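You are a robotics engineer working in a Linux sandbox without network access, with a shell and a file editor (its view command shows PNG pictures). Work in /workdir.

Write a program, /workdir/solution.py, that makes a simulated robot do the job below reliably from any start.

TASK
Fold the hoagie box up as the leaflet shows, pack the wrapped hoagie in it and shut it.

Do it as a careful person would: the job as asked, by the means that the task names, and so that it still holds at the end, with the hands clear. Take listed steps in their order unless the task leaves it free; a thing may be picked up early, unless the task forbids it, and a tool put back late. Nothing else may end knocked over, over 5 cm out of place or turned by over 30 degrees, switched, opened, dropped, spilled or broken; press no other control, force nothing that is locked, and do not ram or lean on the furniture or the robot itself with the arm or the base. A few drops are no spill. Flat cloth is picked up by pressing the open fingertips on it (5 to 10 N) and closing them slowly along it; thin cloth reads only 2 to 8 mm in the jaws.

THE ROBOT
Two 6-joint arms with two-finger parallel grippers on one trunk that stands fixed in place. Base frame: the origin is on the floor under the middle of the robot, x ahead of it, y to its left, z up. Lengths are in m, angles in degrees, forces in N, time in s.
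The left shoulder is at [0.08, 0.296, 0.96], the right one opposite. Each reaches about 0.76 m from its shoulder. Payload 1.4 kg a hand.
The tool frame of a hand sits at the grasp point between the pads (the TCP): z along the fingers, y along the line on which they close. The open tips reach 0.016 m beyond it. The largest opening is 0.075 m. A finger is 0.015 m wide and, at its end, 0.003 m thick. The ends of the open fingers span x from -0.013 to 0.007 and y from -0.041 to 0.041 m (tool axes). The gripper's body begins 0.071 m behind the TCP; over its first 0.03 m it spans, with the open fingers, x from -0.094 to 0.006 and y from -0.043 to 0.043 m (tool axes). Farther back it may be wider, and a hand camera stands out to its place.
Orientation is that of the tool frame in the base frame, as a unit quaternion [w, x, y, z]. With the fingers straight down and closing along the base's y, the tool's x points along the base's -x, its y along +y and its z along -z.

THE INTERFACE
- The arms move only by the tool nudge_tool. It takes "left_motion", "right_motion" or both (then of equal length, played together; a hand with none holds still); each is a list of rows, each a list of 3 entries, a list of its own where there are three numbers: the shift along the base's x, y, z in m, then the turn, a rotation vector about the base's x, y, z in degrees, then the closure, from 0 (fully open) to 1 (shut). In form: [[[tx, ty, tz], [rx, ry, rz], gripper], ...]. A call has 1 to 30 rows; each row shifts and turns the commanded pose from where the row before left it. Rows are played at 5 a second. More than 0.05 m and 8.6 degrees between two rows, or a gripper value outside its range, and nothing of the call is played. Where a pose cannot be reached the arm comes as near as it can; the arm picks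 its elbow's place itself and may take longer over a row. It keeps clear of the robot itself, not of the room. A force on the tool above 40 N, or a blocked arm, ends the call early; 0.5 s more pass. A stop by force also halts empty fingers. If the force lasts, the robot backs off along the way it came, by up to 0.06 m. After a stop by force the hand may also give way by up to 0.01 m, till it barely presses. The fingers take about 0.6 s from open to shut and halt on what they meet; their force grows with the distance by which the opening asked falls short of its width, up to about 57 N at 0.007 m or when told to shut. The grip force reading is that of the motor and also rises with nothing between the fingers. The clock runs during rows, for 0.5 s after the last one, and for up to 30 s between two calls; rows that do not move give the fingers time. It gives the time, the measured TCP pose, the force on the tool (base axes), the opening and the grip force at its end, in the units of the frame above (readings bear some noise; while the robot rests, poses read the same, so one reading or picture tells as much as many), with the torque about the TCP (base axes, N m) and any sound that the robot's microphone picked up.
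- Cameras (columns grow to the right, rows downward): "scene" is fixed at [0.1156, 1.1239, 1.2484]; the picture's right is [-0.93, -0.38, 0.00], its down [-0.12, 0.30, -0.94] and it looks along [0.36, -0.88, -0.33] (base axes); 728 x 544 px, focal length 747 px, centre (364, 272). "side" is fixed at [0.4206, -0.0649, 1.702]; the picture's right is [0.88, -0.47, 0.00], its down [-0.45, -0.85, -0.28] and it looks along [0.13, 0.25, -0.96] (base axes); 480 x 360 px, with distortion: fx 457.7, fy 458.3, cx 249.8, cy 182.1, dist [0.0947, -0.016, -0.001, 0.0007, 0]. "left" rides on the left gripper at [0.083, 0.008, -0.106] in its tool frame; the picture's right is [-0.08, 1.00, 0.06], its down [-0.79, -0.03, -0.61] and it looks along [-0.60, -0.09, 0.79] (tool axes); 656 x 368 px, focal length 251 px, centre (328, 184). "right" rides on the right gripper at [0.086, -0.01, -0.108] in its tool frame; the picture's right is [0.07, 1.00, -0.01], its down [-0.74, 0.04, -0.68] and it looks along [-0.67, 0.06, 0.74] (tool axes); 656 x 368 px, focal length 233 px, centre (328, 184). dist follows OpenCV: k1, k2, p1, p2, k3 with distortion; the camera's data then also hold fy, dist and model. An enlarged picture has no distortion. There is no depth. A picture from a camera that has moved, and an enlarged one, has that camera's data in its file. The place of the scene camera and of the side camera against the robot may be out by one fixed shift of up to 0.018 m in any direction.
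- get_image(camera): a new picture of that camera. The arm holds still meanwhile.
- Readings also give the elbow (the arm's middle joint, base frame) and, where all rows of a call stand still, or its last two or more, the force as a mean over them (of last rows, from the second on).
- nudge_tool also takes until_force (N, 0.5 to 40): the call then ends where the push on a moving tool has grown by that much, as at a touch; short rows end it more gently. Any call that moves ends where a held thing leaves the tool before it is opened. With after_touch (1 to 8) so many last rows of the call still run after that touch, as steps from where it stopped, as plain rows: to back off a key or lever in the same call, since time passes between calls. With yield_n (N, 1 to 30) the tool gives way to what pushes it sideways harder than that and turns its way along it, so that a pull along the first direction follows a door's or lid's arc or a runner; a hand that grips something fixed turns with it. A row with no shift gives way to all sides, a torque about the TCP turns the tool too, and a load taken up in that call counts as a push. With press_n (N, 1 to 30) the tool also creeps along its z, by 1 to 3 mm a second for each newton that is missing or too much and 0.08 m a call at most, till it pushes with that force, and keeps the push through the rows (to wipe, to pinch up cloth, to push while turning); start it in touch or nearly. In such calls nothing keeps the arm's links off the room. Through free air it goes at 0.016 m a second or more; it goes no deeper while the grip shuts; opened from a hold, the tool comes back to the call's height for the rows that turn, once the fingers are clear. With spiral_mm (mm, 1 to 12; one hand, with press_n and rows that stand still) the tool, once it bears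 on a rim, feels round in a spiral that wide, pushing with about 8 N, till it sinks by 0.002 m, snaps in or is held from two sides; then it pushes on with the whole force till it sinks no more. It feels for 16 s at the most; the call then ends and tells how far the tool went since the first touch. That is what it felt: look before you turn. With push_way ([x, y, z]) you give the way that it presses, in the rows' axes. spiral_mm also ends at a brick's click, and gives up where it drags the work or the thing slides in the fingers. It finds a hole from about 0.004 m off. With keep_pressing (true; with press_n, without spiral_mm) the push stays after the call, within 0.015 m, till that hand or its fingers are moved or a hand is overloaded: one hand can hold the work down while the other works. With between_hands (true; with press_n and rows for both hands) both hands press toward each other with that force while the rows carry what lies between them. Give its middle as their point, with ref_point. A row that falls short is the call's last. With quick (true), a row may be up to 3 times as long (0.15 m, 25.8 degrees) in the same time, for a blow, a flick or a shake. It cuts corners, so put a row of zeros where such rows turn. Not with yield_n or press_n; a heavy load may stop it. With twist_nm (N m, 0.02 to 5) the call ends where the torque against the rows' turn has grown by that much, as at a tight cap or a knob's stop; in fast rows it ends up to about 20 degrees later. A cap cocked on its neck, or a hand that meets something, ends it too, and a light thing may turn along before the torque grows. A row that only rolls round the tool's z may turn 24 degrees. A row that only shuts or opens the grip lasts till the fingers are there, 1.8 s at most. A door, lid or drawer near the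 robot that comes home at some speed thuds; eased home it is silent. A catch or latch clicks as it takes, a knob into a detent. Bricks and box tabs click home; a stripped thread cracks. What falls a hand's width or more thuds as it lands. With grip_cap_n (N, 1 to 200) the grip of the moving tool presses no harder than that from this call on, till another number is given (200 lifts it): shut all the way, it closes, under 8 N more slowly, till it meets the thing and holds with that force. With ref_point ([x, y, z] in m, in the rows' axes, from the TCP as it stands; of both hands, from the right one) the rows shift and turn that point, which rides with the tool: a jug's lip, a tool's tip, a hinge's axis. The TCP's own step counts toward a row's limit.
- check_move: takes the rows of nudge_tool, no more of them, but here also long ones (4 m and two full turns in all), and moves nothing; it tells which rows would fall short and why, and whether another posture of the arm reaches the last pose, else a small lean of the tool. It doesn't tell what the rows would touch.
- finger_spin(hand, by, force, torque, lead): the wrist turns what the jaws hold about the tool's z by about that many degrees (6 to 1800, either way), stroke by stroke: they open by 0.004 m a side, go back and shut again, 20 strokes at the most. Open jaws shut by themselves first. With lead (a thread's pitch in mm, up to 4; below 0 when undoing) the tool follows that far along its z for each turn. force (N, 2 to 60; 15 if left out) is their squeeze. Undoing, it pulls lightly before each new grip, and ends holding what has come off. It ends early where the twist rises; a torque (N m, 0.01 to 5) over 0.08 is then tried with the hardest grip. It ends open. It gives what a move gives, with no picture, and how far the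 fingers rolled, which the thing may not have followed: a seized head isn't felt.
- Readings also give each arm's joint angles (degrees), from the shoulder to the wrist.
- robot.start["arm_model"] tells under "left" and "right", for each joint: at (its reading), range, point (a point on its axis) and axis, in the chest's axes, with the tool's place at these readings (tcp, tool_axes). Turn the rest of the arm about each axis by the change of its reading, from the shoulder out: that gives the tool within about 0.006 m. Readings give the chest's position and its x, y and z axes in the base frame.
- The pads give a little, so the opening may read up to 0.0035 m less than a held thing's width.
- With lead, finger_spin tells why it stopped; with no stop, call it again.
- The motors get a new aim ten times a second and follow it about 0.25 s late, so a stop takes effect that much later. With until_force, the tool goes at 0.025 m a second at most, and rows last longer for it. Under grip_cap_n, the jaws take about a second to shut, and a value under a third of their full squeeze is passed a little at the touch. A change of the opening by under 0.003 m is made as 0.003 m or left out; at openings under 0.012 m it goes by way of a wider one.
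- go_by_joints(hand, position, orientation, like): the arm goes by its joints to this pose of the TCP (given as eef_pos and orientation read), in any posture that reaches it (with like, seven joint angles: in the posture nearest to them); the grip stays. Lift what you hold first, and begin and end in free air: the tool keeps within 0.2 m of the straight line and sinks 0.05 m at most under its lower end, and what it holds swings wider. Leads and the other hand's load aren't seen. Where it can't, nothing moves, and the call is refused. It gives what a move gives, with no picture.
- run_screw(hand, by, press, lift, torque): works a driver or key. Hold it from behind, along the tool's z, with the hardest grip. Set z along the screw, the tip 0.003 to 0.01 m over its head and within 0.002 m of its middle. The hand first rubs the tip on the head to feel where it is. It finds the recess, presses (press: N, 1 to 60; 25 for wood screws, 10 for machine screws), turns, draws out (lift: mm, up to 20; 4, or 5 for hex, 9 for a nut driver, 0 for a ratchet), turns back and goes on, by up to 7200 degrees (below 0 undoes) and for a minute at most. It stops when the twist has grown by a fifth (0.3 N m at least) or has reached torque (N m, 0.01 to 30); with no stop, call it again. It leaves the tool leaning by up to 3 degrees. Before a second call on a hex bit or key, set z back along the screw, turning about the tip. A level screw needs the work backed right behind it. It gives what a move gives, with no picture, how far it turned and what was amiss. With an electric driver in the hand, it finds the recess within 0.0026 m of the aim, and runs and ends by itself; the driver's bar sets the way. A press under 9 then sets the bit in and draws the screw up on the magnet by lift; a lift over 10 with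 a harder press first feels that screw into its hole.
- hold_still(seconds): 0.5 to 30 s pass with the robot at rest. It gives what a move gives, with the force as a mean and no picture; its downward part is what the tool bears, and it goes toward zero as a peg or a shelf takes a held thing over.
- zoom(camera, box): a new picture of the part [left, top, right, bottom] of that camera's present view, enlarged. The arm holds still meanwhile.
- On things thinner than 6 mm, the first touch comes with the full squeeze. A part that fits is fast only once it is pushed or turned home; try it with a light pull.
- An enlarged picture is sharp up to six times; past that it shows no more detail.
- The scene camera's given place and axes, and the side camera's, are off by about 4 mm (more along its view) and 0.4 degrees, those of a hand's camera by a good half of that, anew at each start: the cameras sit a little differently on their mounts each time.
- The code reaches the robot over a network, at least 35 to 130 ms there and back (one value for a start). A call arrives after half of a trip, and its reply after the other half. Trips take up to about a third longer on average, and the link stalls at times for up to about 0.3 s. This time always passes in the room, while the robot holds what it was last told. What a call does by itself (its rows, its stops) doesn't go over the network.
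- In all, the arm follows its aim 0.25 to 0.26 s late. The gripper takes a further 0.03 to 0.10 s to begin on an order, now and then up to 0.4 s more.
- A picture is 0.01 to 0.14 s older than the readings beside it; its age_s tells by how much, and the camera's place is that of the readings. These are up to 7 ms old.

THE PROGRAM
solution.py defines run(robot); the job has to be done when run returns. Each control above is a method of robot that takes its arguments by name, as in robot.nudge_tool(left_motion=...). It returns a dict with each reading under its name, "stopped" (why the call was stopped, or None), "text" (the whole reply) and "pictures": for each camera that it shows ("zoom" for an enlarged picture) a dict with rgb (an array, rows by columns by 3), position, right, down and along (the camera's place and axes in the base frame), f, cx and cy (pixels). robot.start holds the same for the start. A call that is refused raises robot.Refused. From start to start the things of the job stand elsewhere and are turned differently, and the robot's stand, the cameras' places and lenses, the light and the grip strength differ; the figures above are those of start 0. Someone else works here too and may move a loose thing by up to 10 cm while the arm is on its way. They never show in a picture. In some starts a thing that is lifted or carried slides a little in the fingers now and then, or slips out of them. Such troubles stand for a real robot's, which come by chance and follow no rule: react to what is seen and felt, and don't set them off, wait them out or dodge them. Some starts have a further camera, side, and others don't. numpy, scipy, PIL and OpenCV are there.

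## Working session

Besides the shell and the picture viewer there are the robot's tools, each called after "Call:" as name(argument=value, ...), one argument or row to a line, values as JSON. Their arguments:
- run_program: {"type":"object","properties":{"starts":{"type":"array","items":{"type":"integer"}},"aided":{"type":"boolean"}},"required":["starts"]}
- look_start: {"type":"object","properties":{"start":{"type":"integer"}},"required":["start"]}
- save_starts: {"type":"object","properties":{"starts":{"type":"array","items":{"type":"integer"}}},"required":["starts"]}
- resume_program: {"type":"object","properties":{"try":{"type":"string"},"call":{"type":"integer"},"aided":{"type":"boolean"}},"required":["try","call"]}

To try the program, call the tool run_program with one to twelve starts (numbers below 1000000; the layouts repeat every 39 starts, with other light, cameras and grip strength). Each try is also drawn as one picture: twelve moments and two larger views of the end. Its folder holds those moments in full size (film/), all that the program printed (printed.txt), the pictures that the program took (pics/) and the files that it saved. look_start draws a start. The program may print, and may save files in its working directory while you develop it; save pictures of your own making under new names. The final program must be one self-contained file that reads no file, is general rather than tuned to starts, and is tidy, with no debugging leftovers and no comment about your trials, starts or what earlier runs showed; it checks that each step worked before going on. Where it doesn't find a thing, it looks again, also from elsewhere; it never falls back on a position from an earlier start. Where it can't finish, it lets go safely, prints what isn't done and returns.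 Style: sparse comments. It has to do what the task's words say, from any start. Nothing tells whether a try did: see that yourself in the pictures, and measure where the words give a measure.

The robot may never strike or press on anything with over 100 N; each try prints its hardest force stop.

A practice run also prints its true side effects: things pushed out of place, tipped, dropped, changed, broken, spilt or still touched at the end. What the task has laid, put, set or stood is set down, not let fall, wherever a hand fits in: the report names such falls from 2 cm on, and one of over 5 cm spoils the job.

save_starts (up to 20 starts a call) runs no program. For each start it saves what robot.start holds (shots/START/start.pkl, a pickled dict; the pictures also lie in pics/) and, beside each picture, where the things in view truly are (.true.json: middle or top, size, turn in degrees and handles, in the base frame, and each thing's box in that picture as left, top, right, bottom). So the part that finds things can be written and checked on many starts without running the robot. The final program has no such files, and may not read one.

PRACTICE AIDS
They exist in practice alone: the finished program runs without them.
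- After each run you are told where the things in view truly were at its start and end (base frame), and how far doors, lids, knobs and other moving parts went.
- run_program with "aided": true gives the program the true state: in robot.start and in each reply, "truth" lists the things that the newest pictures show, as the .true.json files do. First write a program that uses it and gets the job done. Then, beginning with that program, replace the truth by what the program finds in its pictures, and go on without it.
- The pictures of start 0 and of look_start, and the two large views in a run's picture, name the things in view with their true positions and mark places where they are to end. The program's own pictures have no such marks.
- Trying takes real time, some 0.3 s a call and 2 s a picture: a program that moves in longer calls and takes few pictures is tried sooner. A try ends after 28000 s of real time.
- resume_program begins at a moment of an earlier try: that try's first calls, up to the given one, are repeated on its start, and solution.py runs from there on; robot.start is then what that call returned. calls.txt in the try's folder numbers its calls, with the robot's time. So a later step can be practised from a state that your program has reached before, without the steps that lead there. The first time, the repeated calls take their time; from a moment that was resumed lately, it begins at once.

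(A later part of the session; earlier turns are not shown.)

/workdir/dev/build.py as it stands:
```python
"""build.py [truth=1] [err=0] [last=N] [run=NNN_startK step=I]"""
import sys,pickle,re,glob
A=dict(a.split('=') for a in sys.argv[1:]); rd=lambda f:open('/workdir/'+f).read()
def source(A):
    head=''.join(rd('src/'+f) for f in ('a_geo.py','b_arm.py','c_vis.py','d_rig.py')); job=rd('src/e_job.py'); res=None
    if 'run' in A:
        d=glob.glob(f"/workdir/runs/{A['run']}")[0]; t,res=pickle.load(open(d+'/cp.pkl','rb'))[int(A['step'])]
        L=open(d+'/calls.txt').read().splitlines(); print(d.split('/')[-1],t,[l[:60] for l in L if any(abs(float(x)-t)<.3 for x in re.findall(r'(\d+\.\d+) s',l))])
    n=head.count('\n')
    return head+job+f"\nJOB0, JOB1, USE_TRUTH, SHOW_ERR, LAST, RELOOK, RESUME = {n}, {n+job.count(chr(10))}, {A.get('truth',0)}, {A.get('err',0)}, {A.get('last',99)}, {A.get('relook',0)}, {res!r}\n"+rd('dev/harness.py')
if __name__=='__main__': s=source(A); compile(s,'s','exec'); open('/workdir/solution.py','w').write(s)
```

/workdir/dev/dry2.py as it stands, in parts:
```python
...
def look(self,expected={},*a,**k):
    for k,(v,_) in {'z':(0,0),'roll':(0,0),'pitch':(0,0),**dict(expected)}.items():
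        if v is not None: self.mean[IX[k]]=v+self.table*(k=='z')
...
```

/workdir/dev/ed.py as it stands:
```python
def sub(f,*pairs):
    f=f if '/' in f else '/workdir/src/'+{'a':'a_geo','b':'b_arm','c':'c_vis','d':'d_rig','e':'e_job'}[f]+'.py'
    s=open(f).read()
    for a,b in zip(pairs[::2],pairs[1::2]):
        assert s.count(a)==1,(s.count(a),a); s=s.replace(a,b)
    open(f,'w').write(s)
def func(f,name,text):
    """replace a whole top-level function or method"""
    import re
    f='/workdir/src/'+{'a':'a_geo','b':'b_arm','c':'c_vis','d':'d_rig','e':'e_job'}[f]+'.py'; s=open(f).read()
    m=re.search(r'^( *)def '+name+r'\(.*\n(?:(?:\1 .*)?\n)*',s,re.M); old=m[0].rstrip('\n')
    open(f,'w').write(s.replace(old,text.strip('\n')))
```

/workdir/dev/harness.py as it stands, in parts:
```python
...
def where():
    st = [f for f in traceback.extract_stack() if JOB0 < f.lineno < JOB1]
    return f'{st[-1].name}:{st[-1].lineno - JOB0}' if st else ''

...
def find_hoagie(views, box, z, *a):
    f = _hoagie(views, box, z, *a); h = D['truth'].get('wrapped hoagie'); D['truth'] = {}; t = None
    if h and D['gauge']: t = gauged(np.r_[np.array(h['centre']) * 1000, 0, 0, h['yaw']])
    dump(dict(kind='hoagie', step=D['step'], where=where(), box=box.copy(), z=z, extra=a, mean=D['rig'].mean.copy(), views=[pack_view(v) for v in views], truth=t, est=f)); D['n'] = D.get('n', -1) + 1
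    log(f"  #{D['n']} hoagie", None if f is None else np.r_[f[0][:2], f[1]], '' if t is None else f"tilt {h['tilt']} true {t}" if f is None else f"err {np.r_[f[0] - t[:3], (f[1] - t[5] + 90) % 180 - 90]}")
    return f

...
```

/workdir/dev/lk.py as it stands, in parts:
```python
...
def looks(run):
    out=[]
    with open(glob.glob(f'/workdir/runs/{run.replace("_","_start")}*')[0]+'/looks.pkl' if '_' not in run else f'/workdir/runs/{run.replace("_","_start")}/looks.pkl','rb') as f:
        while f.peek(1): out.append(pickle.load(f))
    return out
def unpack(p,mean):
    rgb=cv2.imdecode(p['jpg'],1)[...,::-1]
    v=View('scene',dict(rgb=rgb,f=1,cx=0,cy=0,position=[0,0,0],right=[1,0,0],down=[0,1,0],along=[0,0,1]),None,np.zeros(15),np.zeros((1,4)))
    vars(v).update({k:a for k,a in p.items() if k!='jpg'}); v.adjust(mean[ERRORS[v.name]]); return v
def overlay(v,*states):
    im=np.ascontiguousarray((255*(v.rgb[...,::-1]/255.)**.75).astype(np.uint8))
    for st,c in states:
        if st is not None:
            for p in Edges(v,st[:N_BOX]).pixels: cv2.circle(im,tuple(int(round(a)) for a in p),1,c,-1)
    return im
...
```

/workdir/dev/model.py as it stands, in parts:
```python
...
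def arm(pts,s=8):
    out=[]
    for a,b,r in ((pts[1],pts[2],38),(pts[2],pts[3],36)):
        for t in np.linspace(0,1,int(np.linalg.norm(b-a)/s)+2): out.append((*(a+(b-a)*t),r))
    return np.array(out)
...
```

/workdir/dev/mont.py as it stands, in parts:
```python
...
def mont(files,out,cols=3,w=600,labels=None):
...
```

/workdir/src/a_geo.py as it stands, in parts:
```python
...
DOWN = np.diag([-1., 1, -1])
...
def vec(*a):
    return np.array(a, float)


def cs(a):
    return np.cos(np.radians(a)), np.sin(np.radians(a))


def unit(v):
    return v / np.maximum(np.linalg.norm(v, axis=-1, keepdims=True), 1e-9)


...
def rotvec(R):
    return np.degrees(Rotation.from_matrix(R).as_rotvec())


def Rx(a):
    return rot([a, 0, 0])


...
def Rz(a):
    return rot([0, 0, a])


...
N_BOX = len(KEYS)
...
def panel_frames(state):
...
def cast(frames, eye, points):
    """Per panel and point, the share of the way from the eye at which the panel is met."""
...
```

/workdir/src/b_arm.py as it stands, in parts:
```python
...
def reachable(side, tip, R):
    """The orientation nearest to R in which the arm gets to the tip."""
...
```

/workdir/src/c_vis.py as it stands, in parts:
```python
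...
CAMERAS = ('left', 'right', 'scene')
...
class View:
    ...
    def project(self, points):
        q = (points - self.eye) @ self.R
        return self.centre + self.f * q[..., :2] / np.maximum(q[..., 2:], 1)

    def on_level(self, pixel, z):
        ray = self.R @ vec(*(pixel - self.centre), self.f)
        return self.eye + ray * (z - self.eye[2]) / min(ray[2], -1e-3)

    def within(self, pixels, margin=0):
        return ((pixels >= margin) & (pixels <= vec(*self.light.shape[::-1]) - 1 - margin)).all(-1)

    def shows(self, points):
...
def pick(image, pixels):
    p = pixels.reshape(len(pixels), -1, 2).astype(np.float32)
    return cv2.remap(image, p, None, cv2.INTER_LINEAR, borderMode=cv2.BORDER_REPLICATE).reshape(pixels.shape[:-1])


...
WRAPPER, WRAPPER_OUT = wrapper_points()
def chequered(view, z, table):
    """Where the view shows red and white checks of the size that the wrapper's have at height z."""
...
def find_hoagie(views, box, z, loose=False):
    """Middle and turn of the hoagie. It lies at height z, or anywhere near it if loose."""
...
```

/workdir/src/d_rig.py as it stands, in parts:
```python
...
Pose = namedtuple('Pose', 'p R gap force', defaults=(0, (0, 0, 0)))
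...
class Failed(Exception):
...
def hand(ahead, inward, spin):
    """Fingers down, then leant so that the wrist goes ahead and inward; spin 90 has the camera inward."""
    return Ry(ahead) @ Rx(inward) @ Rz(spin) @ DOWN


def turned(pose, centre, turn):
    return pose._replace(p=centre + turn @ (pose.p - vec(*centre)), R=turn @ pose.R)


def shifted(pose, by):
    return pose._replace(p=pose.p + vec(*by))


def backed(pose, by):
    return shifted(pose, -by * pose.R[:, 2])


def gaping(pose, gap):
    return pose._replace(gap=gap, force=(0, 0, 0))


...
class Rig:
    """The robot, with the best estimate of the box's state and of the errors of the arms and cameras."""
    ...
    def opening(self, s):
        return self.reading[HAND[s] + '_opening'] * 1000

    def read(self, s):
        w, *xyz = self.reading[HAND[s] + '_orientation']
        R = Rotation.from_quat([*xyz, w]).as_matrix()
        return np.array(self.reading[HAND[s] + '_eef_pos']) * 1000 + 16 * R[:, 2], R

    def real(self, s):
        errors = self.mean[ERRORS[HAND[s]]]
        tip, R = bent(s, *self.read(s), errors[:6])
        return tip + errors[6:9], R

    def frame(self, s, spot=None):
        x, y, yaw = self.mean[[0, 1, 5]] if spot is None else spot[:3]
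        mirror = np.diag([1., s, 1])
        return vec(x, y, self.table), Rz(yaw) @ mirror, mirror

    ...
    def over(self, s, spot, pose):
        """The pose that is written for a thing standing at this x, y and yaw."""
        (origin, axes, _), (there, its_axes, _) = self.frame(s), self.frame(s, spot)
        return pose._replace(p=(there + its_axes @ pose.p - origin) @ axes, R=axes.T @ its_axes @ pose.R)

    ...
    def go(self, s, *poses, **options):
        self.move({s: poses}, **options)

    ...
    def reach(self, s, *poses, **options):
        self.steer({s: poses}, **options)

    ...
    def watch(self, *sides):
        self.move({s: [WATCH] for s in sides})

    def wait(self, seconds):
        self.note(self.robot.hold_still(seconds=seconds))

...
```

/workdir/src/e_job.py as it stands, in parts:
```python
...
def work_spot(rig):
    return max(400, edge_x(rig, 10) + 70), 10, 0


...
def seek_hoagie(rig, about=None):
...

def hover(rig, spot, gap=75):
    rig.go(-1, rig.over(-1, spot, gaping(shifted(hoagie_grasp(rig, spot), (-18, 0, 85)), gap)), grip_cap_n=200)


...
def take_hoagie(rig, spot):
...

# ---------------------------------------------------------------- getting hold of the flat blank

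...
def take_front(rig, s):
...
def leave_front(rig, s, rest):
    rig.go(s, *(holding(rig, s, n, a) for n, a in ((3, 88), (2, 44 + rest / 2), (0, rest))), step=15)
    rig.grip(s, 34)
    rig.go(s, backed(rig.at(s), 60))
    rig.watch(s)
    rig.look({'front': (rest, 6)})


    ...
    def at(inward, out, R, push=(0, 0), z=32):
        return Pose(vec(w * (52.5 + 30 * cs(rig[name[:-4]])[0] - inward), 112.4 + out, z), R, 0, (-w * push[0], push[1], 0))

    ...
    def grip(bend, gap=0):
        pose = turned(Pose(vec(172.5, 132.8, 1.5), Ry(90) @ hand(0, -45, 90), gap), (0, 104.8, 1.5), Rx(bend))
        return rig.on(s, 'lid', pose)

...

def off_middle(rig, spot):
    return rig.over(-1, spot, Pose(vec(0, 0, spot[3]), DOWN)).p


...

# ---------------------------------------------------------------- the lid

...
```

View /workdir/view/m.png

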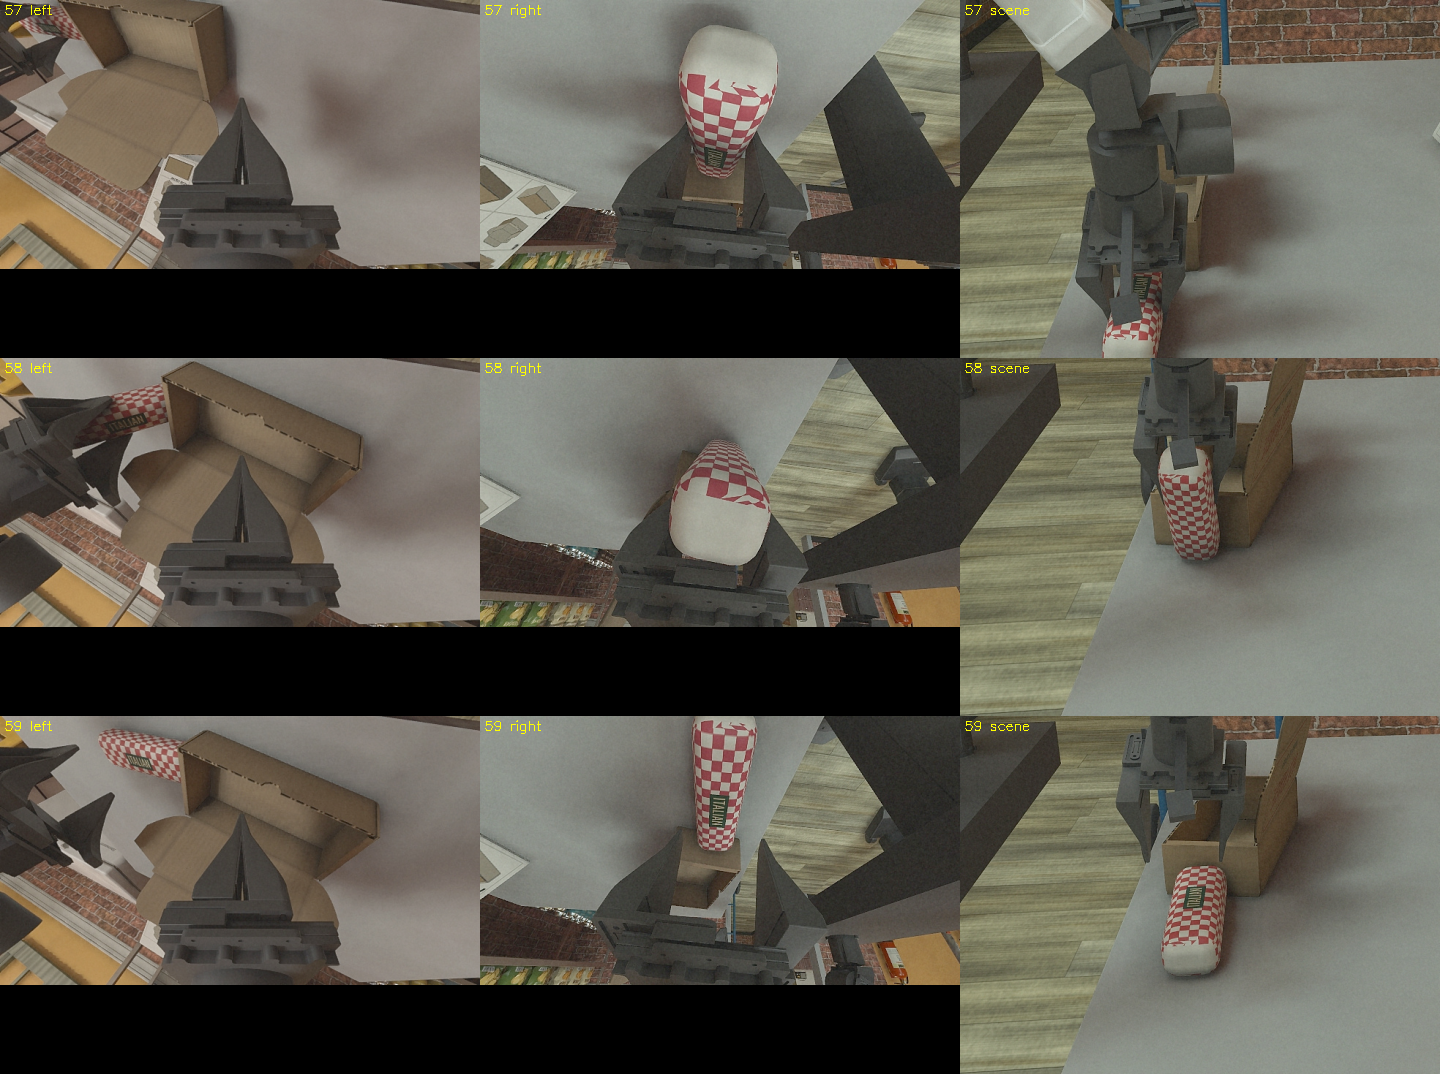

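```bash
cd /workdir && cat > /tmp/a.py <<'E'
import sys; sys.argv=sys.argv[:1]; sys.path.insert(0,'/workdir/dev')
from lk import *
ims=[]
for s in (2,4,8,15,29,38):
    L=looks(f'088_{s}'); i=[k for k,r in enumerate(L) if r['kind']=='box' and r['where'].startswith('carry_in')][0]
    M=[]
    for r in L[i:i+2]:
        v=unpack([p for p in r['views'] if p['name']=='right'][0],r['mean']); band=v.red[:250,220:440]
        m=(band>np.median(v.red)+.4).astype(np.float32); M.append(cv2.GaussianBlur(m,(0,0),10)); ims.append(overlay(v)[:280,180:480])
    tr=pickle.load(open(f'runs/088_start{s}/trace.pkl','rb'))
    h=[(w,t['tilt'],np.array(t['centre'])*1000-np.array(r['right_eef_pos'])*1000) for st,w,r,m,tb in tr if st==16 for t in r.get('truth',[]) if t['name']=='wrapped hoagie' and w.startswith('carry')][:9]
    print(s,'%.2f'%(np.minimum(*M).sum()/np.maximum(*M).sum()),[(w[-3:],t,'%.0f'%np.hypot(*d[:2]),'%.0f'%d[2]) for w,t,d in h[::2]])
    o=[]
    for k,r in enumerate(L):
        if r['kind']=='hoagie' and k>i and r['where'].startswith('see') and r['truth'] is not None and abs(r['z']-r['box'][2]-25.5)<2:
            V=[unpack(p,r['mean']) for p in r['views']]; t=r['truth']
            for VV in (V,V[1:]):
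                f=find_hoagie(VV,r['box'],r['z']); o.append('None' if f is None else str(np.r_[f[0]-t[:3],(f[1]-t[5]+90)%180-90][[0,1,3]]))
            o.append('|')
    print('   ',*o[:12])
mont(ims,'/workdir/view/m.png',6,200,['']*12)
E
python /tmp/a.py
```

```text
2 0.40 [('581', 4, '8', '-4'), ('581', 8, '6', '-11'), ('583', 10, '9', '-8'), ('585', 52, '2', '-22'), ('587', 55, '7', '-25')]
    [2 -1 1] [2 -7 -0] | [2 1 0] [2 -3 0] | [2 -2 1] [2 -3 0] |
4 0.90 [('581', 1, '7', '-1'), ('581', 4, '7', '0'), ('583', 4, '6', '-2'), ('587', 4, '9', '-2'), ('590', 4, '10', '-1')]
    [-1 -8 1] [-2 -8 1] | [-1 -5 1] [-3 -6 1] | [-2 -5 3] [-5 -4 5] | [-2 -6 2] [-5 -6 6] |
8 0.91 [('581', 0, '5', '0'), ('581', 1, '5', '-1'), ('583', 2, '4', '3'), ('585', 2, '4', '2'), ('587', 1, '9', '0')]
    [0 -2 0] [-1 -2 -1] | [-0 -5 1] [-2 -2 -0] | [-1 -4 0] [-1 -4 0] | [-0 -5 1] [-2 -3 -1] |
15 0.85 [('581', 0, '7', '-1'), ('581', 1, '6', '-3'), ('583', 2, '5', '3'), ('587', 1, '2', '-1'), ('590', 1, '3', '0')]
    [1 -2 0] [-0 -2 0] | [-1 -8 2] [-9 -9 3] | [-0 -4 1] [-1 -3 1] | [-2 -3 5] [-5 -3 3] |
29 0.87 [('581', 0, '11', '-3'), ('581', 1, '10', '-3'), ('583', 1, '11', '-1'), ('587', 1, '8', '-4'), ('591', 1, '8', '-4')]
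    [1 -8 3] [0 -8 2] | [1 -3 4] [-1 -10 3] | [2 -11 4] [0 -16 2] | [2 -10 4] [1 -10 3] |
38 0.90 [('581', 0, '10', '-3'), ('583', 2, '11', '-1'), ('585', 2, '11', '-1'), ('590', 1, '11', '-3'), ('591', 1, '10', '-3')]
    [1 3 1] [1 -4 0] | [2 1 3] [2 -2 1] | [3 -3 4] [1 -3 1] |
```

View /workdir/view/m.png

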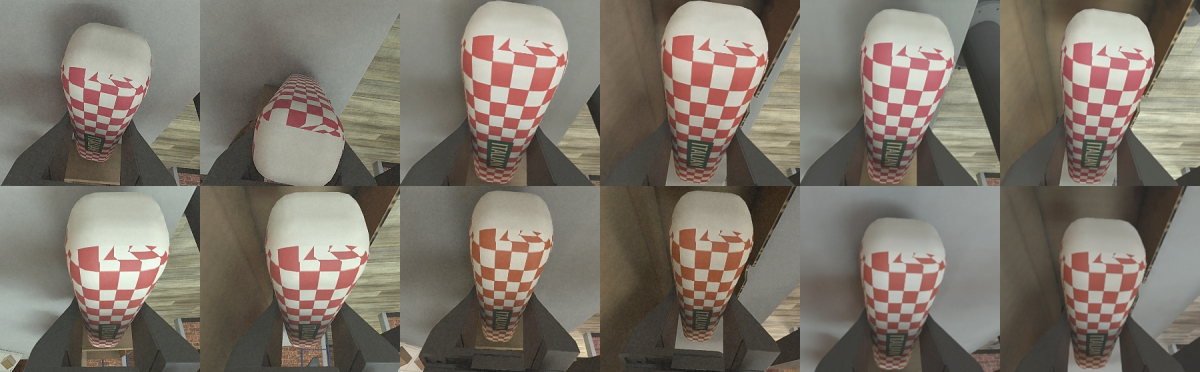

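```bash
cd /workdir && cat > /tmp/a.py <<'E'
import sys; sys.argv=sys.argv[:1]; sys.path.insert(0,'/workdir/dev')
import lk
from lk import *
R=[]
for s in (2,4,8,15,29,38):
    for r in looks(f'088_{s}'):
        if r['kind']=='hoagie' and r['truth'] is not None and r['z']-r['box'][2]<28:
            V=[unpack(p,r['mean']) for p in r['views']]; box=r['box']; z=r['z']
            table=np.stack(np.meshgrid(np.arange(350, 750, 20), np.arange(-350, 450, 20), box[2]), -1).reshape(-1, 3)
            V=[v for v in V if v.within(v.project(table)).sum() > 20]
            R.append((V,[cv2.GaussianBlur(chequered(v,z+22,v.project(table)).astype(np.float32),(0,0),3)-.45 for v in V],panel_frames(box),z,r['truth'],bool(r['extra'][0]) and s!=2))
def model(L,E):
    x, a = (g.ravel() for g in np.meshgrid(np.linspace(-L-E, L+E, 31), np.arange(0, 360, 20)))
    c, s = cs(a + x * 7)
    return np.c_[x, 27 * np.sign(c) * abs(c) ** .7, 22 * np.sign(s) * abs(s) ** .7], np.c_[0 * x, c, s], np.where(abs(x)<=L+.01,1,-1)
for L,E,fix in ((78,0,0),(78,0,1),(84,0,1),(74,20,1),(78,25,1)):
    W,O,S=model(L,E); err=[]
    for V,M,frames,z,t,inbox in R:
        def weights(pose):
            Rm=Rz(pose[2]); P=W@Rm.T+vec(*pose[:2],z); o=[]
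            for v in V:
                f=np.maximum((unit(v.eye-P)*(O@Rm.T)).sum(1),0); o.append(S*f*(v.shows(P)&(cast(frames,v.eye,P).min(0)>1))/f.sum())
            return o
        def misfit(pose):
            P=W@Rz(pose[2]).T+vec(*pose[:2],z)
            return -sum(w@pick(m,v.project(P)) for v,m,w in zip(V,M,w0 if fix else weights(pose)))
        best=vec(t[0]+5,t[1]+5,t[5]+4)
        for size in (-10,5):
            w0=weights(best)
            best=minimize(misfit,best,method='Nelder-Mead',options={'initial_simplex':best+np.vstack([0*best,size*np.eye(3)]),'xatol':.3,'fatol':1}).x
        e=Rz(-(t[5]+45)%180*1+0 if 0 else -((t[5]+45)%180-45))[:2,:2]@(best[:2]-t[:2]); err.append((*e,best[2]-t[5],inbox))
    err=np.array(err)
    print(L,E,fix,*[f"{n}: mean {np.round(e.mean(0),1).tolist()} sd {np.round(e.std(0),1).tolist()} max {abs(e).max(0)}" for n,e in (('table',err[err[:,3]==0,:3]),('box',err[err[:,3]==1,:3]))])
E
python /tmp/a.py
```

```text
78 0 0 table: mean [-2.1, -2.0, -0.0] sd [2.8, 1.6, 0.9] max [7 6 4] box: mean [-5.1, -0.1, 1.8] sd [3.4, 1.3, 1.3] max [12 3 4]
78 0 1 table: mean [-6.8, -1.8, 0.0] sd [6.1, 1.5, 1.6] max [21 6 7] box: mean [-10.4, -0.7, 1.1] sd [5.5, 1.2, 1.0] max [24 3 3]
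84 0 1 table: mean [-7.0, -1.8, -0.1] sd [7.7, 1.6, 1.7] max [25 6 7] box: mean [-12.0, -0.9, 1.5] sd [7.4, 1.4, 1.3] max [25 4 5]
74 20 1 table: mean [-2.0, -1.7, -0.7] sd [8.3, 1.7, 2.1] max [16 5 9] box: mean [1.7, -0.2, -3.2] sd [7.7, 1.0, 1.6] max [16 2 9]
78 25 1 table: mean [-2.8, -1.8, -0.3] sd [4.5, 1.5, 0.8] max [14 5 3] box: mean [-0.1, -0.3, -0.8] sd [4.6, 1.0, 1.0] max [10 2 4]
```

```bash
cd /workdir && cat dev/vt.py dev/ed.py dev/build.py dev/sum.py; du -sh runs; for d in runs/*/looks.pkl; do echo -n "$(echo $d | cut -d/ -f2 | sed s/start//):$(( $(stat -c %s $d) / 1000000 )) "; done; df -h . | tail -1; free -g | head -2
```

```text
import pickle,sys,time,json,glob
exec(''.join(open('/workdir/src/'+f).read() for f in ('a_geo.py','b_arm.py','c_vis.py')))
np.set_printoptions(precision=1,suppress=True,linewidth=200)
def rposes(r):
    P={}
    for s,h in HAND.items():
        q=r[h+'_orientation']; R=Rotation.from_quat([*q[1:],q[0]]).as_matrix(); P[s]=(np.array(r[h+'_eef_pos'])*1000+16*R[:,2],R)
    return P
def mkview(name,pic,r,mean):
    P=rposes(r); S=[]
    for s,h in HAND.items():
        e=mean[ERRORS[h]]; p,R=bent(s,*P[s],e[:6]); S.append(arm_spheres(s,p+e[6:9],R,r[h+'_opening']*1000))
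    return View(name,pic,P,mean[ERRORS[name]],np.vstack(S))
def shot(n):
    r=pickle.load(open(f'/workdir/shots/{n}/start.pkl','rb')); T={}
    for f in glob.glob(f'/workdir/shots/{n}/pics/*.true.json'): T.update({t['name']:t for t in json.load(open(f))['things']})
    return r,T
def draw(v,x,g=.7):
    E=Edges(v,x[:N_BOX]); im=(255*(v.rgb[...,::-1]/255.)**g).astype(np.uint8)
    for p,r in zip(E.pixels,E.rim): cv2.circle(im,tuple((p*16).astype(int)),20,(0,255,0) if r else (255,0,255),-1,cv2.LINE_AA,4)
    return im
def sub(f,*pairs):
    f=f if '/' in f else '/workdir/src/'+{'a':'a_geo','b':'b_arm','c':'c_vis','d':'d_rig','e':'e_job'}[f]+'.py'
    s=open(f).read()
    for a,b in zip(pairs[::2],pairs[1::2]):
        assert s.count(a)==1,(s.count(a),a); s=s.replace(a,b)
    open(f,'w').write(s)
def func(f,name,text):
    """replace a whole top-level function or method"""
    import re
    f='/workdir/src/'+{'a':'a_geo','b':'b_arm','c':'c_vis','d':'d_rig','e':'e_job'}[f]+'.py'; s=open(f).read()
    m=re.search(r'^( *)def '+name+r'\(.*\n(?:(?:\1 .*)?\n)*',s,re.M); old=m[0].rstrip('\n')
    open(f,'w').write(s.replace(old,text.strip('\n')))
"""build.py [truth=1] [err=0] [last=N] [run=NNN_startK step=I]"""
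import sys,pickle,re,glob
A=dict(a.split('=') for a in sys.argv[1:]); rd=lambda f:open('/workdir/'+f).read()
def source(A):
    head=''.join(rd('src/'+f) for f in ('a_geo.py','b_arm.py','c_vis.py','d_rig.py')); job=rd('src/e_job.py'); res=None
    if 'run' in A:
        d=glob.glob(f"/workdir/runs/{A['run']}")[0]; t,res=pickle.load(open(d+'/cp.pkl','rb'))[int(A['step'])]
        L=open(d+'/calls.txt').read().splitlines(); print(d.split('/')[-1],t,[l[:60] for l in L if any(abs(float(x)-t)<.3 for x in re.findall(r'(\d+\.\d+) s',l))])
    n=head.count('\n')
    return head+job+f"\nJOB0, JOB1, USE_TRUTH, SHOW_ERR, LAST, RELOOK, RESUME = {n}, {n+job.count(chr(10))}, {A.get('truth',0)}, {A.get('err',0)}, {A.get('last',99)}, {A.get('relook',0)}, {res!r}\n"+rd('dev/harness.py')
if __name__=='__main__': s=source(A); compile(s,'s','exec'); open('/workdir/solution.py','w').write(s)
"""sum.py [N dirs] : short summary of the last runs"""
import sys,glob,re,collections
for d in sorted(glob.glob('/workdir/runs/*'))[-int(sys.argv[1]):]:
    L=open(d+'/log.txt').read().splitlines(); print('==',d.split('/')[-1],L[-1][:150])
    seq=[]
    for l in L:
        m=re.match(r'  #\d+ (?:\d+s )?(\w+)',l)
        if l.startswith('['): seq.append([l[1:l.index(']')],0])
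        elif m: seq[-1][1]+=1
    print('  looks',' '.join(f'{a}:{b}' for a,b in seq))
    C=collections.Counter(' '.join(l.split()[:2])+(' force' if 'force' in l else '') for l in L if re.match(r' +(STOP|SHORT|HEARD)',l) and not ('lock_side' in l and ('left the' in l or 'click' in l)))
    if C: print('  ',dict(C))
    if 'ALL DONE' not in L[-1]: print('\n'.join(l[:170] for l in L[-int(sys.argv[2]) if len(sys.argv)>2 else -6:-1]))
2.1G	runs
071_10:8 072_10:13 072_29:7 074_10:10 074_29:17 075_10:8 076_10:7 077_10:4 078_10:5 079_21:26 079_35:15 079_38:4 079_8:11 080_21:1 081_21:1 082_21:7 083_21:4 084_21:3 085_21:1 086_35:18 087_15:4 087_2:4 087_29:4 087_38:4 087_4:4 087_8:4 088_15:29 088_2:38 088_29:33 088_38:28 088_4:30 088_8:31 /dev/vda        252G  3.7G   78G   5% /
               total        used        free      shared  buff/cache   available
Mem:               3           0           3           0           0           3
```

```bash
cd /workdir && cp src/e_job.py dev/e_job_088.py && python - <<'E'
import sys; sys.path.insert(0,'dev')
from ed import *
func('c','find_hoagie','''
def find_hoagie(views, box, z):
    """The x, y and yaw of the hoagie, whose middle is at height z."""
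    frames, masks, seeds = panel_frames(box), [], []
    table = np.stack(np.meshgrid(np.arange(350, 750, 20), np.arange(-350, 450, 20), box[2]), -1).reshape(-1, 3)
    views = [v for v in views if v.within(v.project(table)).sum() > 20]
    for view in views:
        mask = chequered(view, z + 22, view.project(table))
        masks.append(cv2.GaussianBlur(mask.astype(np.float32), (0, 0), 3) - .45)
        seeds += [view.on_level(c, z) for c in cv2.connectedComponentsWithStats(mask)[3][1:]]

    def misfit(spot):
        R, total = Rz(spot[2]), 0
        points = WRAPPER @ R.T + vec(*spot[:2], z)
        for view, mask in zip(views, masks):
            facing = np.maximum((unit(view.eye - points) * (WRAPPER_OUT @ R.T)).sum(1), 0)
            seen = view.shows(points) & (cast(frames, view.eye, points).min(0) > 1)
            total += (facing * seen) @ pick(mask, view.project(points)) / facing.sum()
        return -total

    seeds = [vec(x, y, yaw) for x, y, _ in seeds if 150 < x < 900 and abs(y) < 550 for yaw in range(0, 180, 20)]
    if not seeds:
        return None
    best = min(seeds, key=misfit)
    for size in (15, -10, 5):
        options = {'initial_simplex': np.vstack([best, best + size * np.eye(3)]), 'xatol': .3, 'fatol': 1}
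        best = minimize(misfit, best, method='Nelder-Mead', options=options).x
    return best if misfit(best) < -.15 else None
''')
func('e','see_hoagie','''
def see_hoagie(rig, about):
    """The hoagie's x, y and yaw, counted so that it points away from the right arm."""
    views = [rig.view(name, vec(*about[:2], rig.table + 30), 250) for name in CAMERAS[rig.flat:]]
    spot = find_hoagie(views, rig.mean[:N_BOX], rig.table + 23)
    if spot is not None:
        radial = np.degrees(np.arctan2(spot[1] + 300, spot[0] - 60)) + 45 * (not rig.flat)
        spot[2] = radial + (spot[2] - radial + 90) % 180 - 90
    return spot
''')
func('e','hoagie_grasp','''
def hoagie_grasp(rig, spot):
    """The reachable grasp nearest to the middle of the hoagie, in the hoagie's axes."""
    ways = product((0, 10, 25, 45, 60, 75), (22, 28, 35, 40), (0, 6, -6, 12, -12, 17, -17), (0, 10, -10))
    for along, lean, roll, spin in sorted(ways, key=lambda w: np.abs(w) @ (1, 1, 5, 4)):
        pose = Pose(vec(7 - along, 0, max(7, 3 + .65 * abs(roll))), Rz(spin) @ Rx(roll) @ hand(-lean, 0, 0), 75)
        origin, axes, mirror = rig.frame(-1, spot)
        R = axes @ pose.R @ mirror
        if np.allclose(reachable(-1, origin + axes @ pose.p, R), R):
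            return pose
    raise Failed('the hoagie is out of reach')
''')
E
cat dev/dry2.py; python - <<'E'
import pickle,numpy as np
L=pickle.load(open('/workdir/dev/layouts.pkl','rb')); print(type(L)); k=list(L)[0] if isinstance(L,dict) else 0; print(str(L[k])[:600])
E
```

```text
"""dry2.py layouts...: runs the job on a make-believe robot, reports bent orientations and near collisions"""
import sys,os,pickle,traceback; sys.path.insert(0,'/workdir/dev'); os.chdir('/tmp'); args=sys.argv[1:]; sys.argv=sys.argv[:1]
import model as M, numpy as np, build
from scipy.spatial import cKDTree
exec(compile(build.source({}),'s','exec')); LAY=pickle.load(open('/workdir/dev/layouts.pkl','rb')); _loaded=loaded; W={}
def warn(k,v):
    k=(D['step'],where(),k)
    if k not in W or v<W[k][0]: W[k]=(v,n)
def loaded(s,tip,R,f):
    p,Q=_loaded(s,tip,R,f); a=np.linalg.norm(rotvec(reachable(s,p,Q)@Q.T))
    if a>3: warn('LR'[s<0]+' loadbend',-a)
    return tip,R
_cmd=Rig.command
def command(self,s,pose):
    o=_cmd(self,s,pose); _,ax,m=self.frame(s); a=np.linalg.norm(rotvec(o[1]@(ax@pose.R@m).T))
    if a>5 and D['step']: warn('LR'[s<0]+' bend',-a)
    return o
Rig.command=command
class Fake:
    def __init__(s): s.P={1:(vec(300,200,980),DOWN),-1:(vec(300,-150,980),DOWN)}; s.g={1:0,-1:0}; s.t=0; s.start=dict(s.rd(),pictures={'scene':None})
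    def rd(s):
        r={'t':s.t,'stopped':None,'heard':'click' if 'lock_side' in where() else None}
        for k,h in HAND.items():
            q=Rotation.from_matrix(s.P[k][1]).as_quat(); r.update({h+'_eef_pos':s.P[k][0]/1000,h+'_orientation':[q[3],*q[:3]],h+'_opening':max(.075*(1-s.g[k]),.045 if 'hoagie' in where() or 'pack' in where() else .002),h+'_gripper_force':5,h+'_contact_force':[0,0,0]})
        return r
    def hold_still(s,seconds): s.t+=seconds; return s.rd()
    def nudge_tool(s,left_motion=None,right_motion=None,**kw):
        ms={k:m for k,m in ((1,left_motion),(-1,right_motion)) if m}; s.t+=.6; N=len(left_motion or right_motion)
        for i in range(N):
            s.t+=.2
            for k,m in ms.items():
                d,a,g=m[i]; assert np.linalg.norm(d)<=.05 and np.linalg.norm(a)<=8.6
                s.P[k]=(s.P[k][0]+1000*np.array(d),rot(a)@s.P[k][1]); s.g[k]=g
            if (N-1-i)%2: continue
            H={k:M.hand(p+16*R[:,2],R,s.g[k]) for k,(p,R) in s.P.items()}; fr=panel_frames(rig.mean[:N_BOX]); T={({'L':'Lid'}.get(nm,nm)):(R,t) for nm,R,t in zip(['base']+SHORT[6:],*fr)}
            for k in ms:
                c='LR'[k<0]; p,R=s.P[k]; q=M.ik(k,p+16*R[:,2],R)
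                if not q['pts']: warn(c+' REACH',515-q['L']); continue
                if abs(q['j'][4])>70: warn(c+' j5',-abs(q['j'][4]))
                if q['j'][2]>168: warn(c+' j3',-q['j'][2])
                A=M.arm(q['pts'],20); d=(np.hypot(np.maximum(A[:,0]-150,0),np.maximum(abs(A[:,2]-867)-26,0))-A[:,3]).min()
                if d<15: warn(c+' arm/stand',d)
                for part,P in H[k].items():
                    P=P[::4]; d=np.hypot(np.maximum(P[:,0]-150,0),np.maximum(abs(P[:,2]-867)-26,0)).min()
                    if d<15: warn(f'{c} {part}/stand',d)
                    Q=P if part[0]!='f' else P[np.linalg.norm(P-p,axis=1)>50]
                    if Q[:,2].min()-rig.table<5: warn(f'{c} {part}/table',Q[:,2].min()-rig.table)
                    if part[0]!='f':
                        for pn in ('Lid','T','lw','rw','F','B','lo','ro','li','ri'):
                            d=M.pdist(P,pn,T).min()
                            if d<4: warn(f'{c} {part}/{pn}',d)
            a,b=[np.vstack(list(H[k].values())) for k in H]; d=cKDTree(a[::4]).query(b[::9],distance_upper_bound=30)[0].min()
            if d<18: warn('hands',d)
        return s.rd()
def look(self,expected={},*a,**k):
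    for k,(v,_) in {'z':(0,0),'roll':(0,0),'pitch':(0,0),**dict(expected)}.items():
        if v is not None: self.mean[IX[k]]=v+self.table*(k=='z')
Rig.look=look
def find_blank(rig): rig.mean[[0,1,2,5]]=LAY[n][1]; rig.table=rig.mean[2]
def find_edge(rig): rig.edge=LAY[n][0]
def see_hoagie(rig,about=None,*a,**k):
    global HO
    if sys._getframe(2).f_code.co_name=='park_hoagie': HO=np.r_[about[:3],0]
    if a: HO=np.r_[rig.mean[:2],90,a[0]]
    return HO
for n in map(int,args):
    f=Fake(); rig=Rig(f); HO=np.r_[LAY[n][2][[0,1,3]],0]
    for i,(name,step,*a) in enumerate(STEPS): D['step']=i; step(rig,*a)
    print(n,'time',int(f.t))
import itertools
for k,g in () if os.environ.get('Q') else itertools.groupby(sorted(W),key=lambda k:k[:2]): print(*k,' '.join(f'[{q[2]} {W[q][0]:.0f} @{W[q][1]}]' for q in g))
<class 'dict'>
((np.float64(341.0), np.float64(6.75)), array([451.48761073, 100.69527277, 732.03756419,  14.64101341]), array([699., -92., 762., -18.]))
```

```bash
cd /workdir && python - <<'E'
import sys; sys.path.insert(0,'dev')
from ed import *
sub('e',"""        radial = np.degrees(np.arctan2(spot[1] + 300, spot[0] - 60)) + 45 * (not rig.flat)
        spot[2] = radial + (spot[2] - radial + 90) % 180 - 90""","""        least = np.degrees(np.arctan2(spot[1] + 300, spot[0] - 60)) - 75
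        spot[2] = least + (spot[2] - least) % 180""")
E
python - <<'E'
import sys; sys.argv=sys.argv[:1]; sys.path.insert(0,'/workdir/dev')
from lk import *
L=pickle.load(open('/workdir/dev/layouts.pkl','rb'))
H=np.array([L[k][2] for k in sorted(L)]); print(H.min(0),H.max(0))
rel=(H[:,3]-np.degrees(np.arctan2(H[:,1]+300,H[:,0]-60))+90)%180-90; print(np.sort(rel))
rig=Rig.__new__(Rig); rig.table=737; rig.mean=np.zeros(67)
def g(spot):
    try:
        p=hoagie_grasp(rig,spot); return f"{7-p.p[0]:.0f}/{np.linalg.norm(rotvec(p.R@hand(-22,0,0).T)):.0f}"
    except Failed: return 'X'
for x,y in ((430,-235),(480,-235),(400,10),(450,10),(620,-190),(670,-190)): print(x,y,[g(vec(x,y,a)) for a in (-60,-30,10,40,60,75,90,105,120)])
print([g(h[[0,1,3]]) for h in H]); print([g(h[[0,1,3]]+(70,30,0)) for h in H])
E
```

```text
[497 -234 753 -41] [723 35 771 49]
[-61 -58 -53 -50 -49 -44 -39 -37 -37 -36 -33 -31 -31 -30 -30 -30 -29 -28 -28 -27 -26 -23 -22 -18 -18 -16 -14 -12 -12 -12 -4 -1 -0 5 5 8 13 18 30]
430 -235 ['0/0', '0/0', '0/0', '0/0', '0/0', '0/0', '0/0', '0/0', '0/0']
480 -235 ['0/0', '0/0', '0/0', '0/0', '0/0', '0/0', '0/0', '0/0', '0/6']
400 10 ['0/0', '0/0', '0/0', '0/0', '0/0', '0/0', '0/0', '0/0', '0/0']
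450 10 ['0/0', '0/0', '0/0', '0/0', '0/0', '0/0', '0/0', '0/0', '0/0']
620 -190 ['0/8', '0/6', '0/0', '0/6', '0/6', '0/18', '0/12', '0/12', '0/17']
670 -190 ['0/18', '0/18', '0/13', '0/18', '0/19', '0/22', '0/20', 'X', 'X']
['45/19', '0/0', '0/6', '0/0', '10/18', '0/0', '0/13', '0/0', '75/18', '0/18', '0/6', '0/0', '0/0', '0/18', '0/0', '75/25', '0/0', '0/0', '60/18', '0/6', '0/13', '0/0', '0/18', '0/18', '0/13', '0/13', '45/18', '0/0', '0/6', '0/0', '0/0', '0/13', '0/0', '0/0', '0/6', '60/18', '0/13', '0/0', '0/0']
['X', '0/14', '25/18', '0/13', '75/22', '0/18', '25/22', '0/6', 'X', '75/19', '25/18', '0/18', '0/0', '75/18', '0/18', 'X', '0/18', '0/0', 'X', '25/18', '60/18', '0/0', '75/18', 'X', '60/18', '45/19', 'X', '0/14', '10/18', '0/13', '0/18', '45/18', '10/19', '10/18', '45/18', 'X', '45/18', '0/18', '0/0']
```

```bash
cd /workdir && python - <<'E'
import sys,re; sys.path.insert(0,'dev')
from ed import *
s=open('src/e_job.py').read()
a=s.index('def hover('); b=s.index('# ---------------------------------------------------------------- getting hold')
s=s[:a]+'''def take_hoagie(rig, spot, gap=75):
    """Look at the hoagie from just above it and grasp it gently. Gives the grasp, in the hoagie's axes."""
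    for _ in range(6):
        rig.go(-1, rig.over(-1, spot, shifted(hoagie_grasp(rig, spot), (-25, 0, 88))), grip_cap_n=200)
        spot, before = seek_hoagie(rig, spot), spot
        if np.linalg.norm(spot - before) < 15:
            grasp = gaping(hoagie_grasp(rig, spot), gap)
            rig.reach(-1, rig.over(-1, spot, shifted(grasp, (0, 0, 60))), step=20)
            rig.reach(-1, rig.over(-1, spot, grasp), rounds=2, limit=10)
            rig.grip(-1, 0, grip_cap_n=6)
            rig.wait(1)
            rig.carrying = 35 < rig.opening(-1) < 64
            if rig.carrying:
                return gaping(grasp, 0)
            leave_hoagie(rig, gap)
    raise Failed('the hoagie could not be grasped')


def leave_hoagie(rig, gap=72):
    here, rig.carrying = gaping(rig.at(-1), gap), False
    rig.go(-1, here, grip_cap_n=200)
    rig.go(-1, shifted(here, (0, 0, 55)), backed(shifted(here, (0, 0, 55)), 40))


def slide_hoagie(rig, spot, *goals):
    grasp = shifted(take_hoagie(rig, spot), (0, 0, 3))
    with suppress(Slipped):
        rig.reach(-1, *(rig.over(-1, goal, grasp) for goal in goals), step=15, rounds=2)
    leave_hoagie(rig)
    return seek_hoagie(rig, goals[-1])


def clear_the_way(rig):
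    """Slide the hoagie over the table to where it is out of the way and easy to reach."""
    spot, x = seek_hoagie(rig), work_spot(rig)[0]
    for _ in range(5):
        corners = np.array(list(product((-88, 88), (-25, 25), (0,)))) @ Rz(spot[2]).T + spot
        if corners[:, 0].min() > x + 112 and corners[:, 1].max() < -115 and spot[0] < x + 250:
            rig.go(-1, rig.over(-1, (430, -170, 0), Pose((0, 0, 140), hand(-10, 0, -30))))
            return
        spot = slide_hoagie(rig, spot, (x + 220, np.clip(spot[1], -230, -190), 10))
    raise Failed('the hoagie could not be moved out of the way')


'''+s[b:]
a=s.index('def off_middle('); b=s.index('# ---------------------------------------------------------------- the lid')
s=s[:a]+'''def bring_back(rig):
    """Return the box to the work spot if it has been pushed away."""
    if (abs(rig.mean[[0, 1, 5]] - work_spot(rig)) > (35, 45, 12)).any():
        take_front(rig, 1)
        leave_front(rig, 1, 88)


def wrapper_in_hand(rig):
    red = rig.view('right').red
    return cv2.GaussianBlur((red[:250, 220:440] > np.median(red) + .4).astype(np.float32), (0, 0), 10)


def carried(grasp, u, v, z):
    return shifted(turned(grasp, (0, 0, 0), Rz(-90)), (u, v, z))


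def lift_in(rig, grasp):
    """Lift the hoagie over the side wall, unless it sags in the jaws: then put it down again."""
    here, before = rig.at(-1), wrapper_in_hand(rig)
    rig.reach(-1, shifted(here, (0, 0, 25)), carried(grasp, -3, 222, 84), step=20, rounds=2)
    now = wrapper_in_hand(rig)
    if np.minimum(before, now).sum() < .6 * np.maximum(before, now).sum():
        rig.reach(-1, shifted(here, (0, 0, 40)), shifted(here, (0, 0, 10)), rounds=2)
        return
    rig.reach(-1, carried(grasp, -3, 0, 84), step=25, rounds=2)
    rig.reach(-1, carried(grasp, 0, 0, 40), rounds=2)
    rig.reach(-1, carried(grasp, 2, 0, 4), rounds=2)


def pack(rig):
    beside, spot = vec(*work_spot(rig)) + (30, -250, 80), seek_hoagie(rig)
    for attempt in range(12):
        u, v, _ = rig.over(-1, spot, Pose(vec(4, 0, 0), DOWN)).p
        outside = abs(u) > 60 or abs(v) > 115
        if abs(u) < 30 and abs(v) < 9 + attempt:
            rig.watch(-1)
            rig.look()
            return
        if outside and np.linalg.norm(spot - beside) > 40:
            spot = slide_hoagie(rig, spot, *[beside + (90, 0, -40)] * int(u > 150), beside)
            rig.look()
            continue
        if outside:
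            bring_back(rig)
        grasp = take_hoagie(rig, spot, 75 if outside else 68)
        with suppress(Slipped):
            if outside:
                lift_in(rig, grasp)
            else:
                rig.reach(-1, shifted(rig.at(-1), (0, 0, 12)), step=8, rounds=2)
                rig.reach(-1, carried(grasp, 0, 0, 12), carried(grasp, 2, 0, 4), rounds=2)
        leave_hoagie(rig, 66)
        rig.look()
        spot = seek_hoagie(rig, rig.real(-1)[0])
    raise Failed('the hoagie could not be put in the box')


'''+s[b:]
open('src/e_job.py','w').write(s)
sub('/workdir/dev/harness.py',"None if f is None else np.r_[f[0][:2], f[1]], ''","f, ''","np.r_[f[0] - t[:3], (f[1] - t[5] + 90) % 180 - 90]}","np.r_[f[:2] - t[:2], z - t[2], (f[2] - t[5] + 90) % 180 - 90]}")
sub('/workdir/dev/dry2.py',"""    if sys._getframe(2).f_code.co_name=='park_hoagie': HO=np.r_[about[:3],0]
    if a: HO=np.r_[rig.mean[:2],90,a[0]]
    return HO""","""    c=sys._getframe(2)
    if c.f_code.co_name=='slide_hoagie': HO=vec(*about)
    if c.f_code.co_name=='pack' and 'grasp' in c.f_locals: HO=np.r_[rig.mean[:2],90]
    return HO
def wrapper_in_hand(rig): return np.ones(3)""","np.r_[LAY[n][2][[0,1,3]],0]","LAY[n][2][[0,1,3]]")
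E
python dev/dry2.py 8 35 29 | grep -E "^(1 |16 |[0-9]+ time|Trace|.*Error)" | cut -c1-220
```

```text
8 time 471
35 time 467
29 time 468
```

```bash
cd /workdir && for s in 4 8 15 29 38 2; do grep ERR runs/088_start$s/log.txt | awk -v s=$s '{i=index($0,"ERR"); print $3, s $1, substr($0,i+4)}' | head -$([ $s = 2 ] && echo 8 || echo 99); done | sort -t: -k2 -n | awk '{if($1!=p){printf "\n%s ",$1; p=$1}; $1=""; printf "|%s",$0}'
```

```text
drag:175 | 4#14 x-44 y-17 yaw-13
take_blank:215 | 15#19 y+3 L+4 T+6| 2#19 L-4| 38#17 y+3| 4#15 x-38 y-16 z+13 pit-13 yaw-11| 4#16 y+6 z+10 pit-10| 4#17 y+6 z+10 pit-10| 8#19 y+3 z+4
start_back_wall:256 | 38#18 L+8 T+8
start_back_wall:265 | 29#19 T-5| 38#19 L+6| 4#27 T-4
fold_back_wall:279 | 4#28 T+5
fold_back_wall:289 | 8#23 rbe-8
rock_back:324 | 15#24 y+3 z-10| 2#24 z-7| 29#22 z-7| 38#22 z-7| 4#30 z-8| 8#24 z-7
leave_front:381 | 8#31 x-5 F+5| 8#38 x-5
fold_ear:412 | 4#41 rbe+8 rbe?| 8#29 L+9
flatten_wing:436 | 2#27 B-5 L+8 lbe+7
start_side_wall:463 | 15#42 L+5
start_side_wall:476 | 2#43 T+5| 38#41 y-4 L+5| 4#49 y-4 lt+7
right_back_wall:489 | 38#42 lo+18
lock_side_wall:529 | 2#45 lo-15
lock_side_wall:539 | 38#44 y-3
fold_back_ear:562 | 38#26 y-3
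fold_back_ear:568 | 15#30 L+9| 8#30 L+8| 8#36 L+14
carry_in:584 | 2#57 L+6
pack:600 | 15#66 li+8 rt-8| 2#64 x-35 y-204 yaw+7 F+7| 29#70 li+8 rt-9| 38#62 rt-8| 8#72 li+7 rt-8
fold_wing:643 | 15#67 y+3| 2#66 lw+101| 29#71 rt-8| 29#72 rw-14| 8#73 lw-8
fold_wings:662 | 38#65 rt-8
tuck_in:732 | 8#78 T-6
tuck_in:736 | 15#73 T-5| 29#77 T-11| 38#69 L-5| 8#79 T-6
press_lid:752 | 15#74 L-6 lw+8| 29#78 L-8| 38#70 L-9| 8#80 L-7
```

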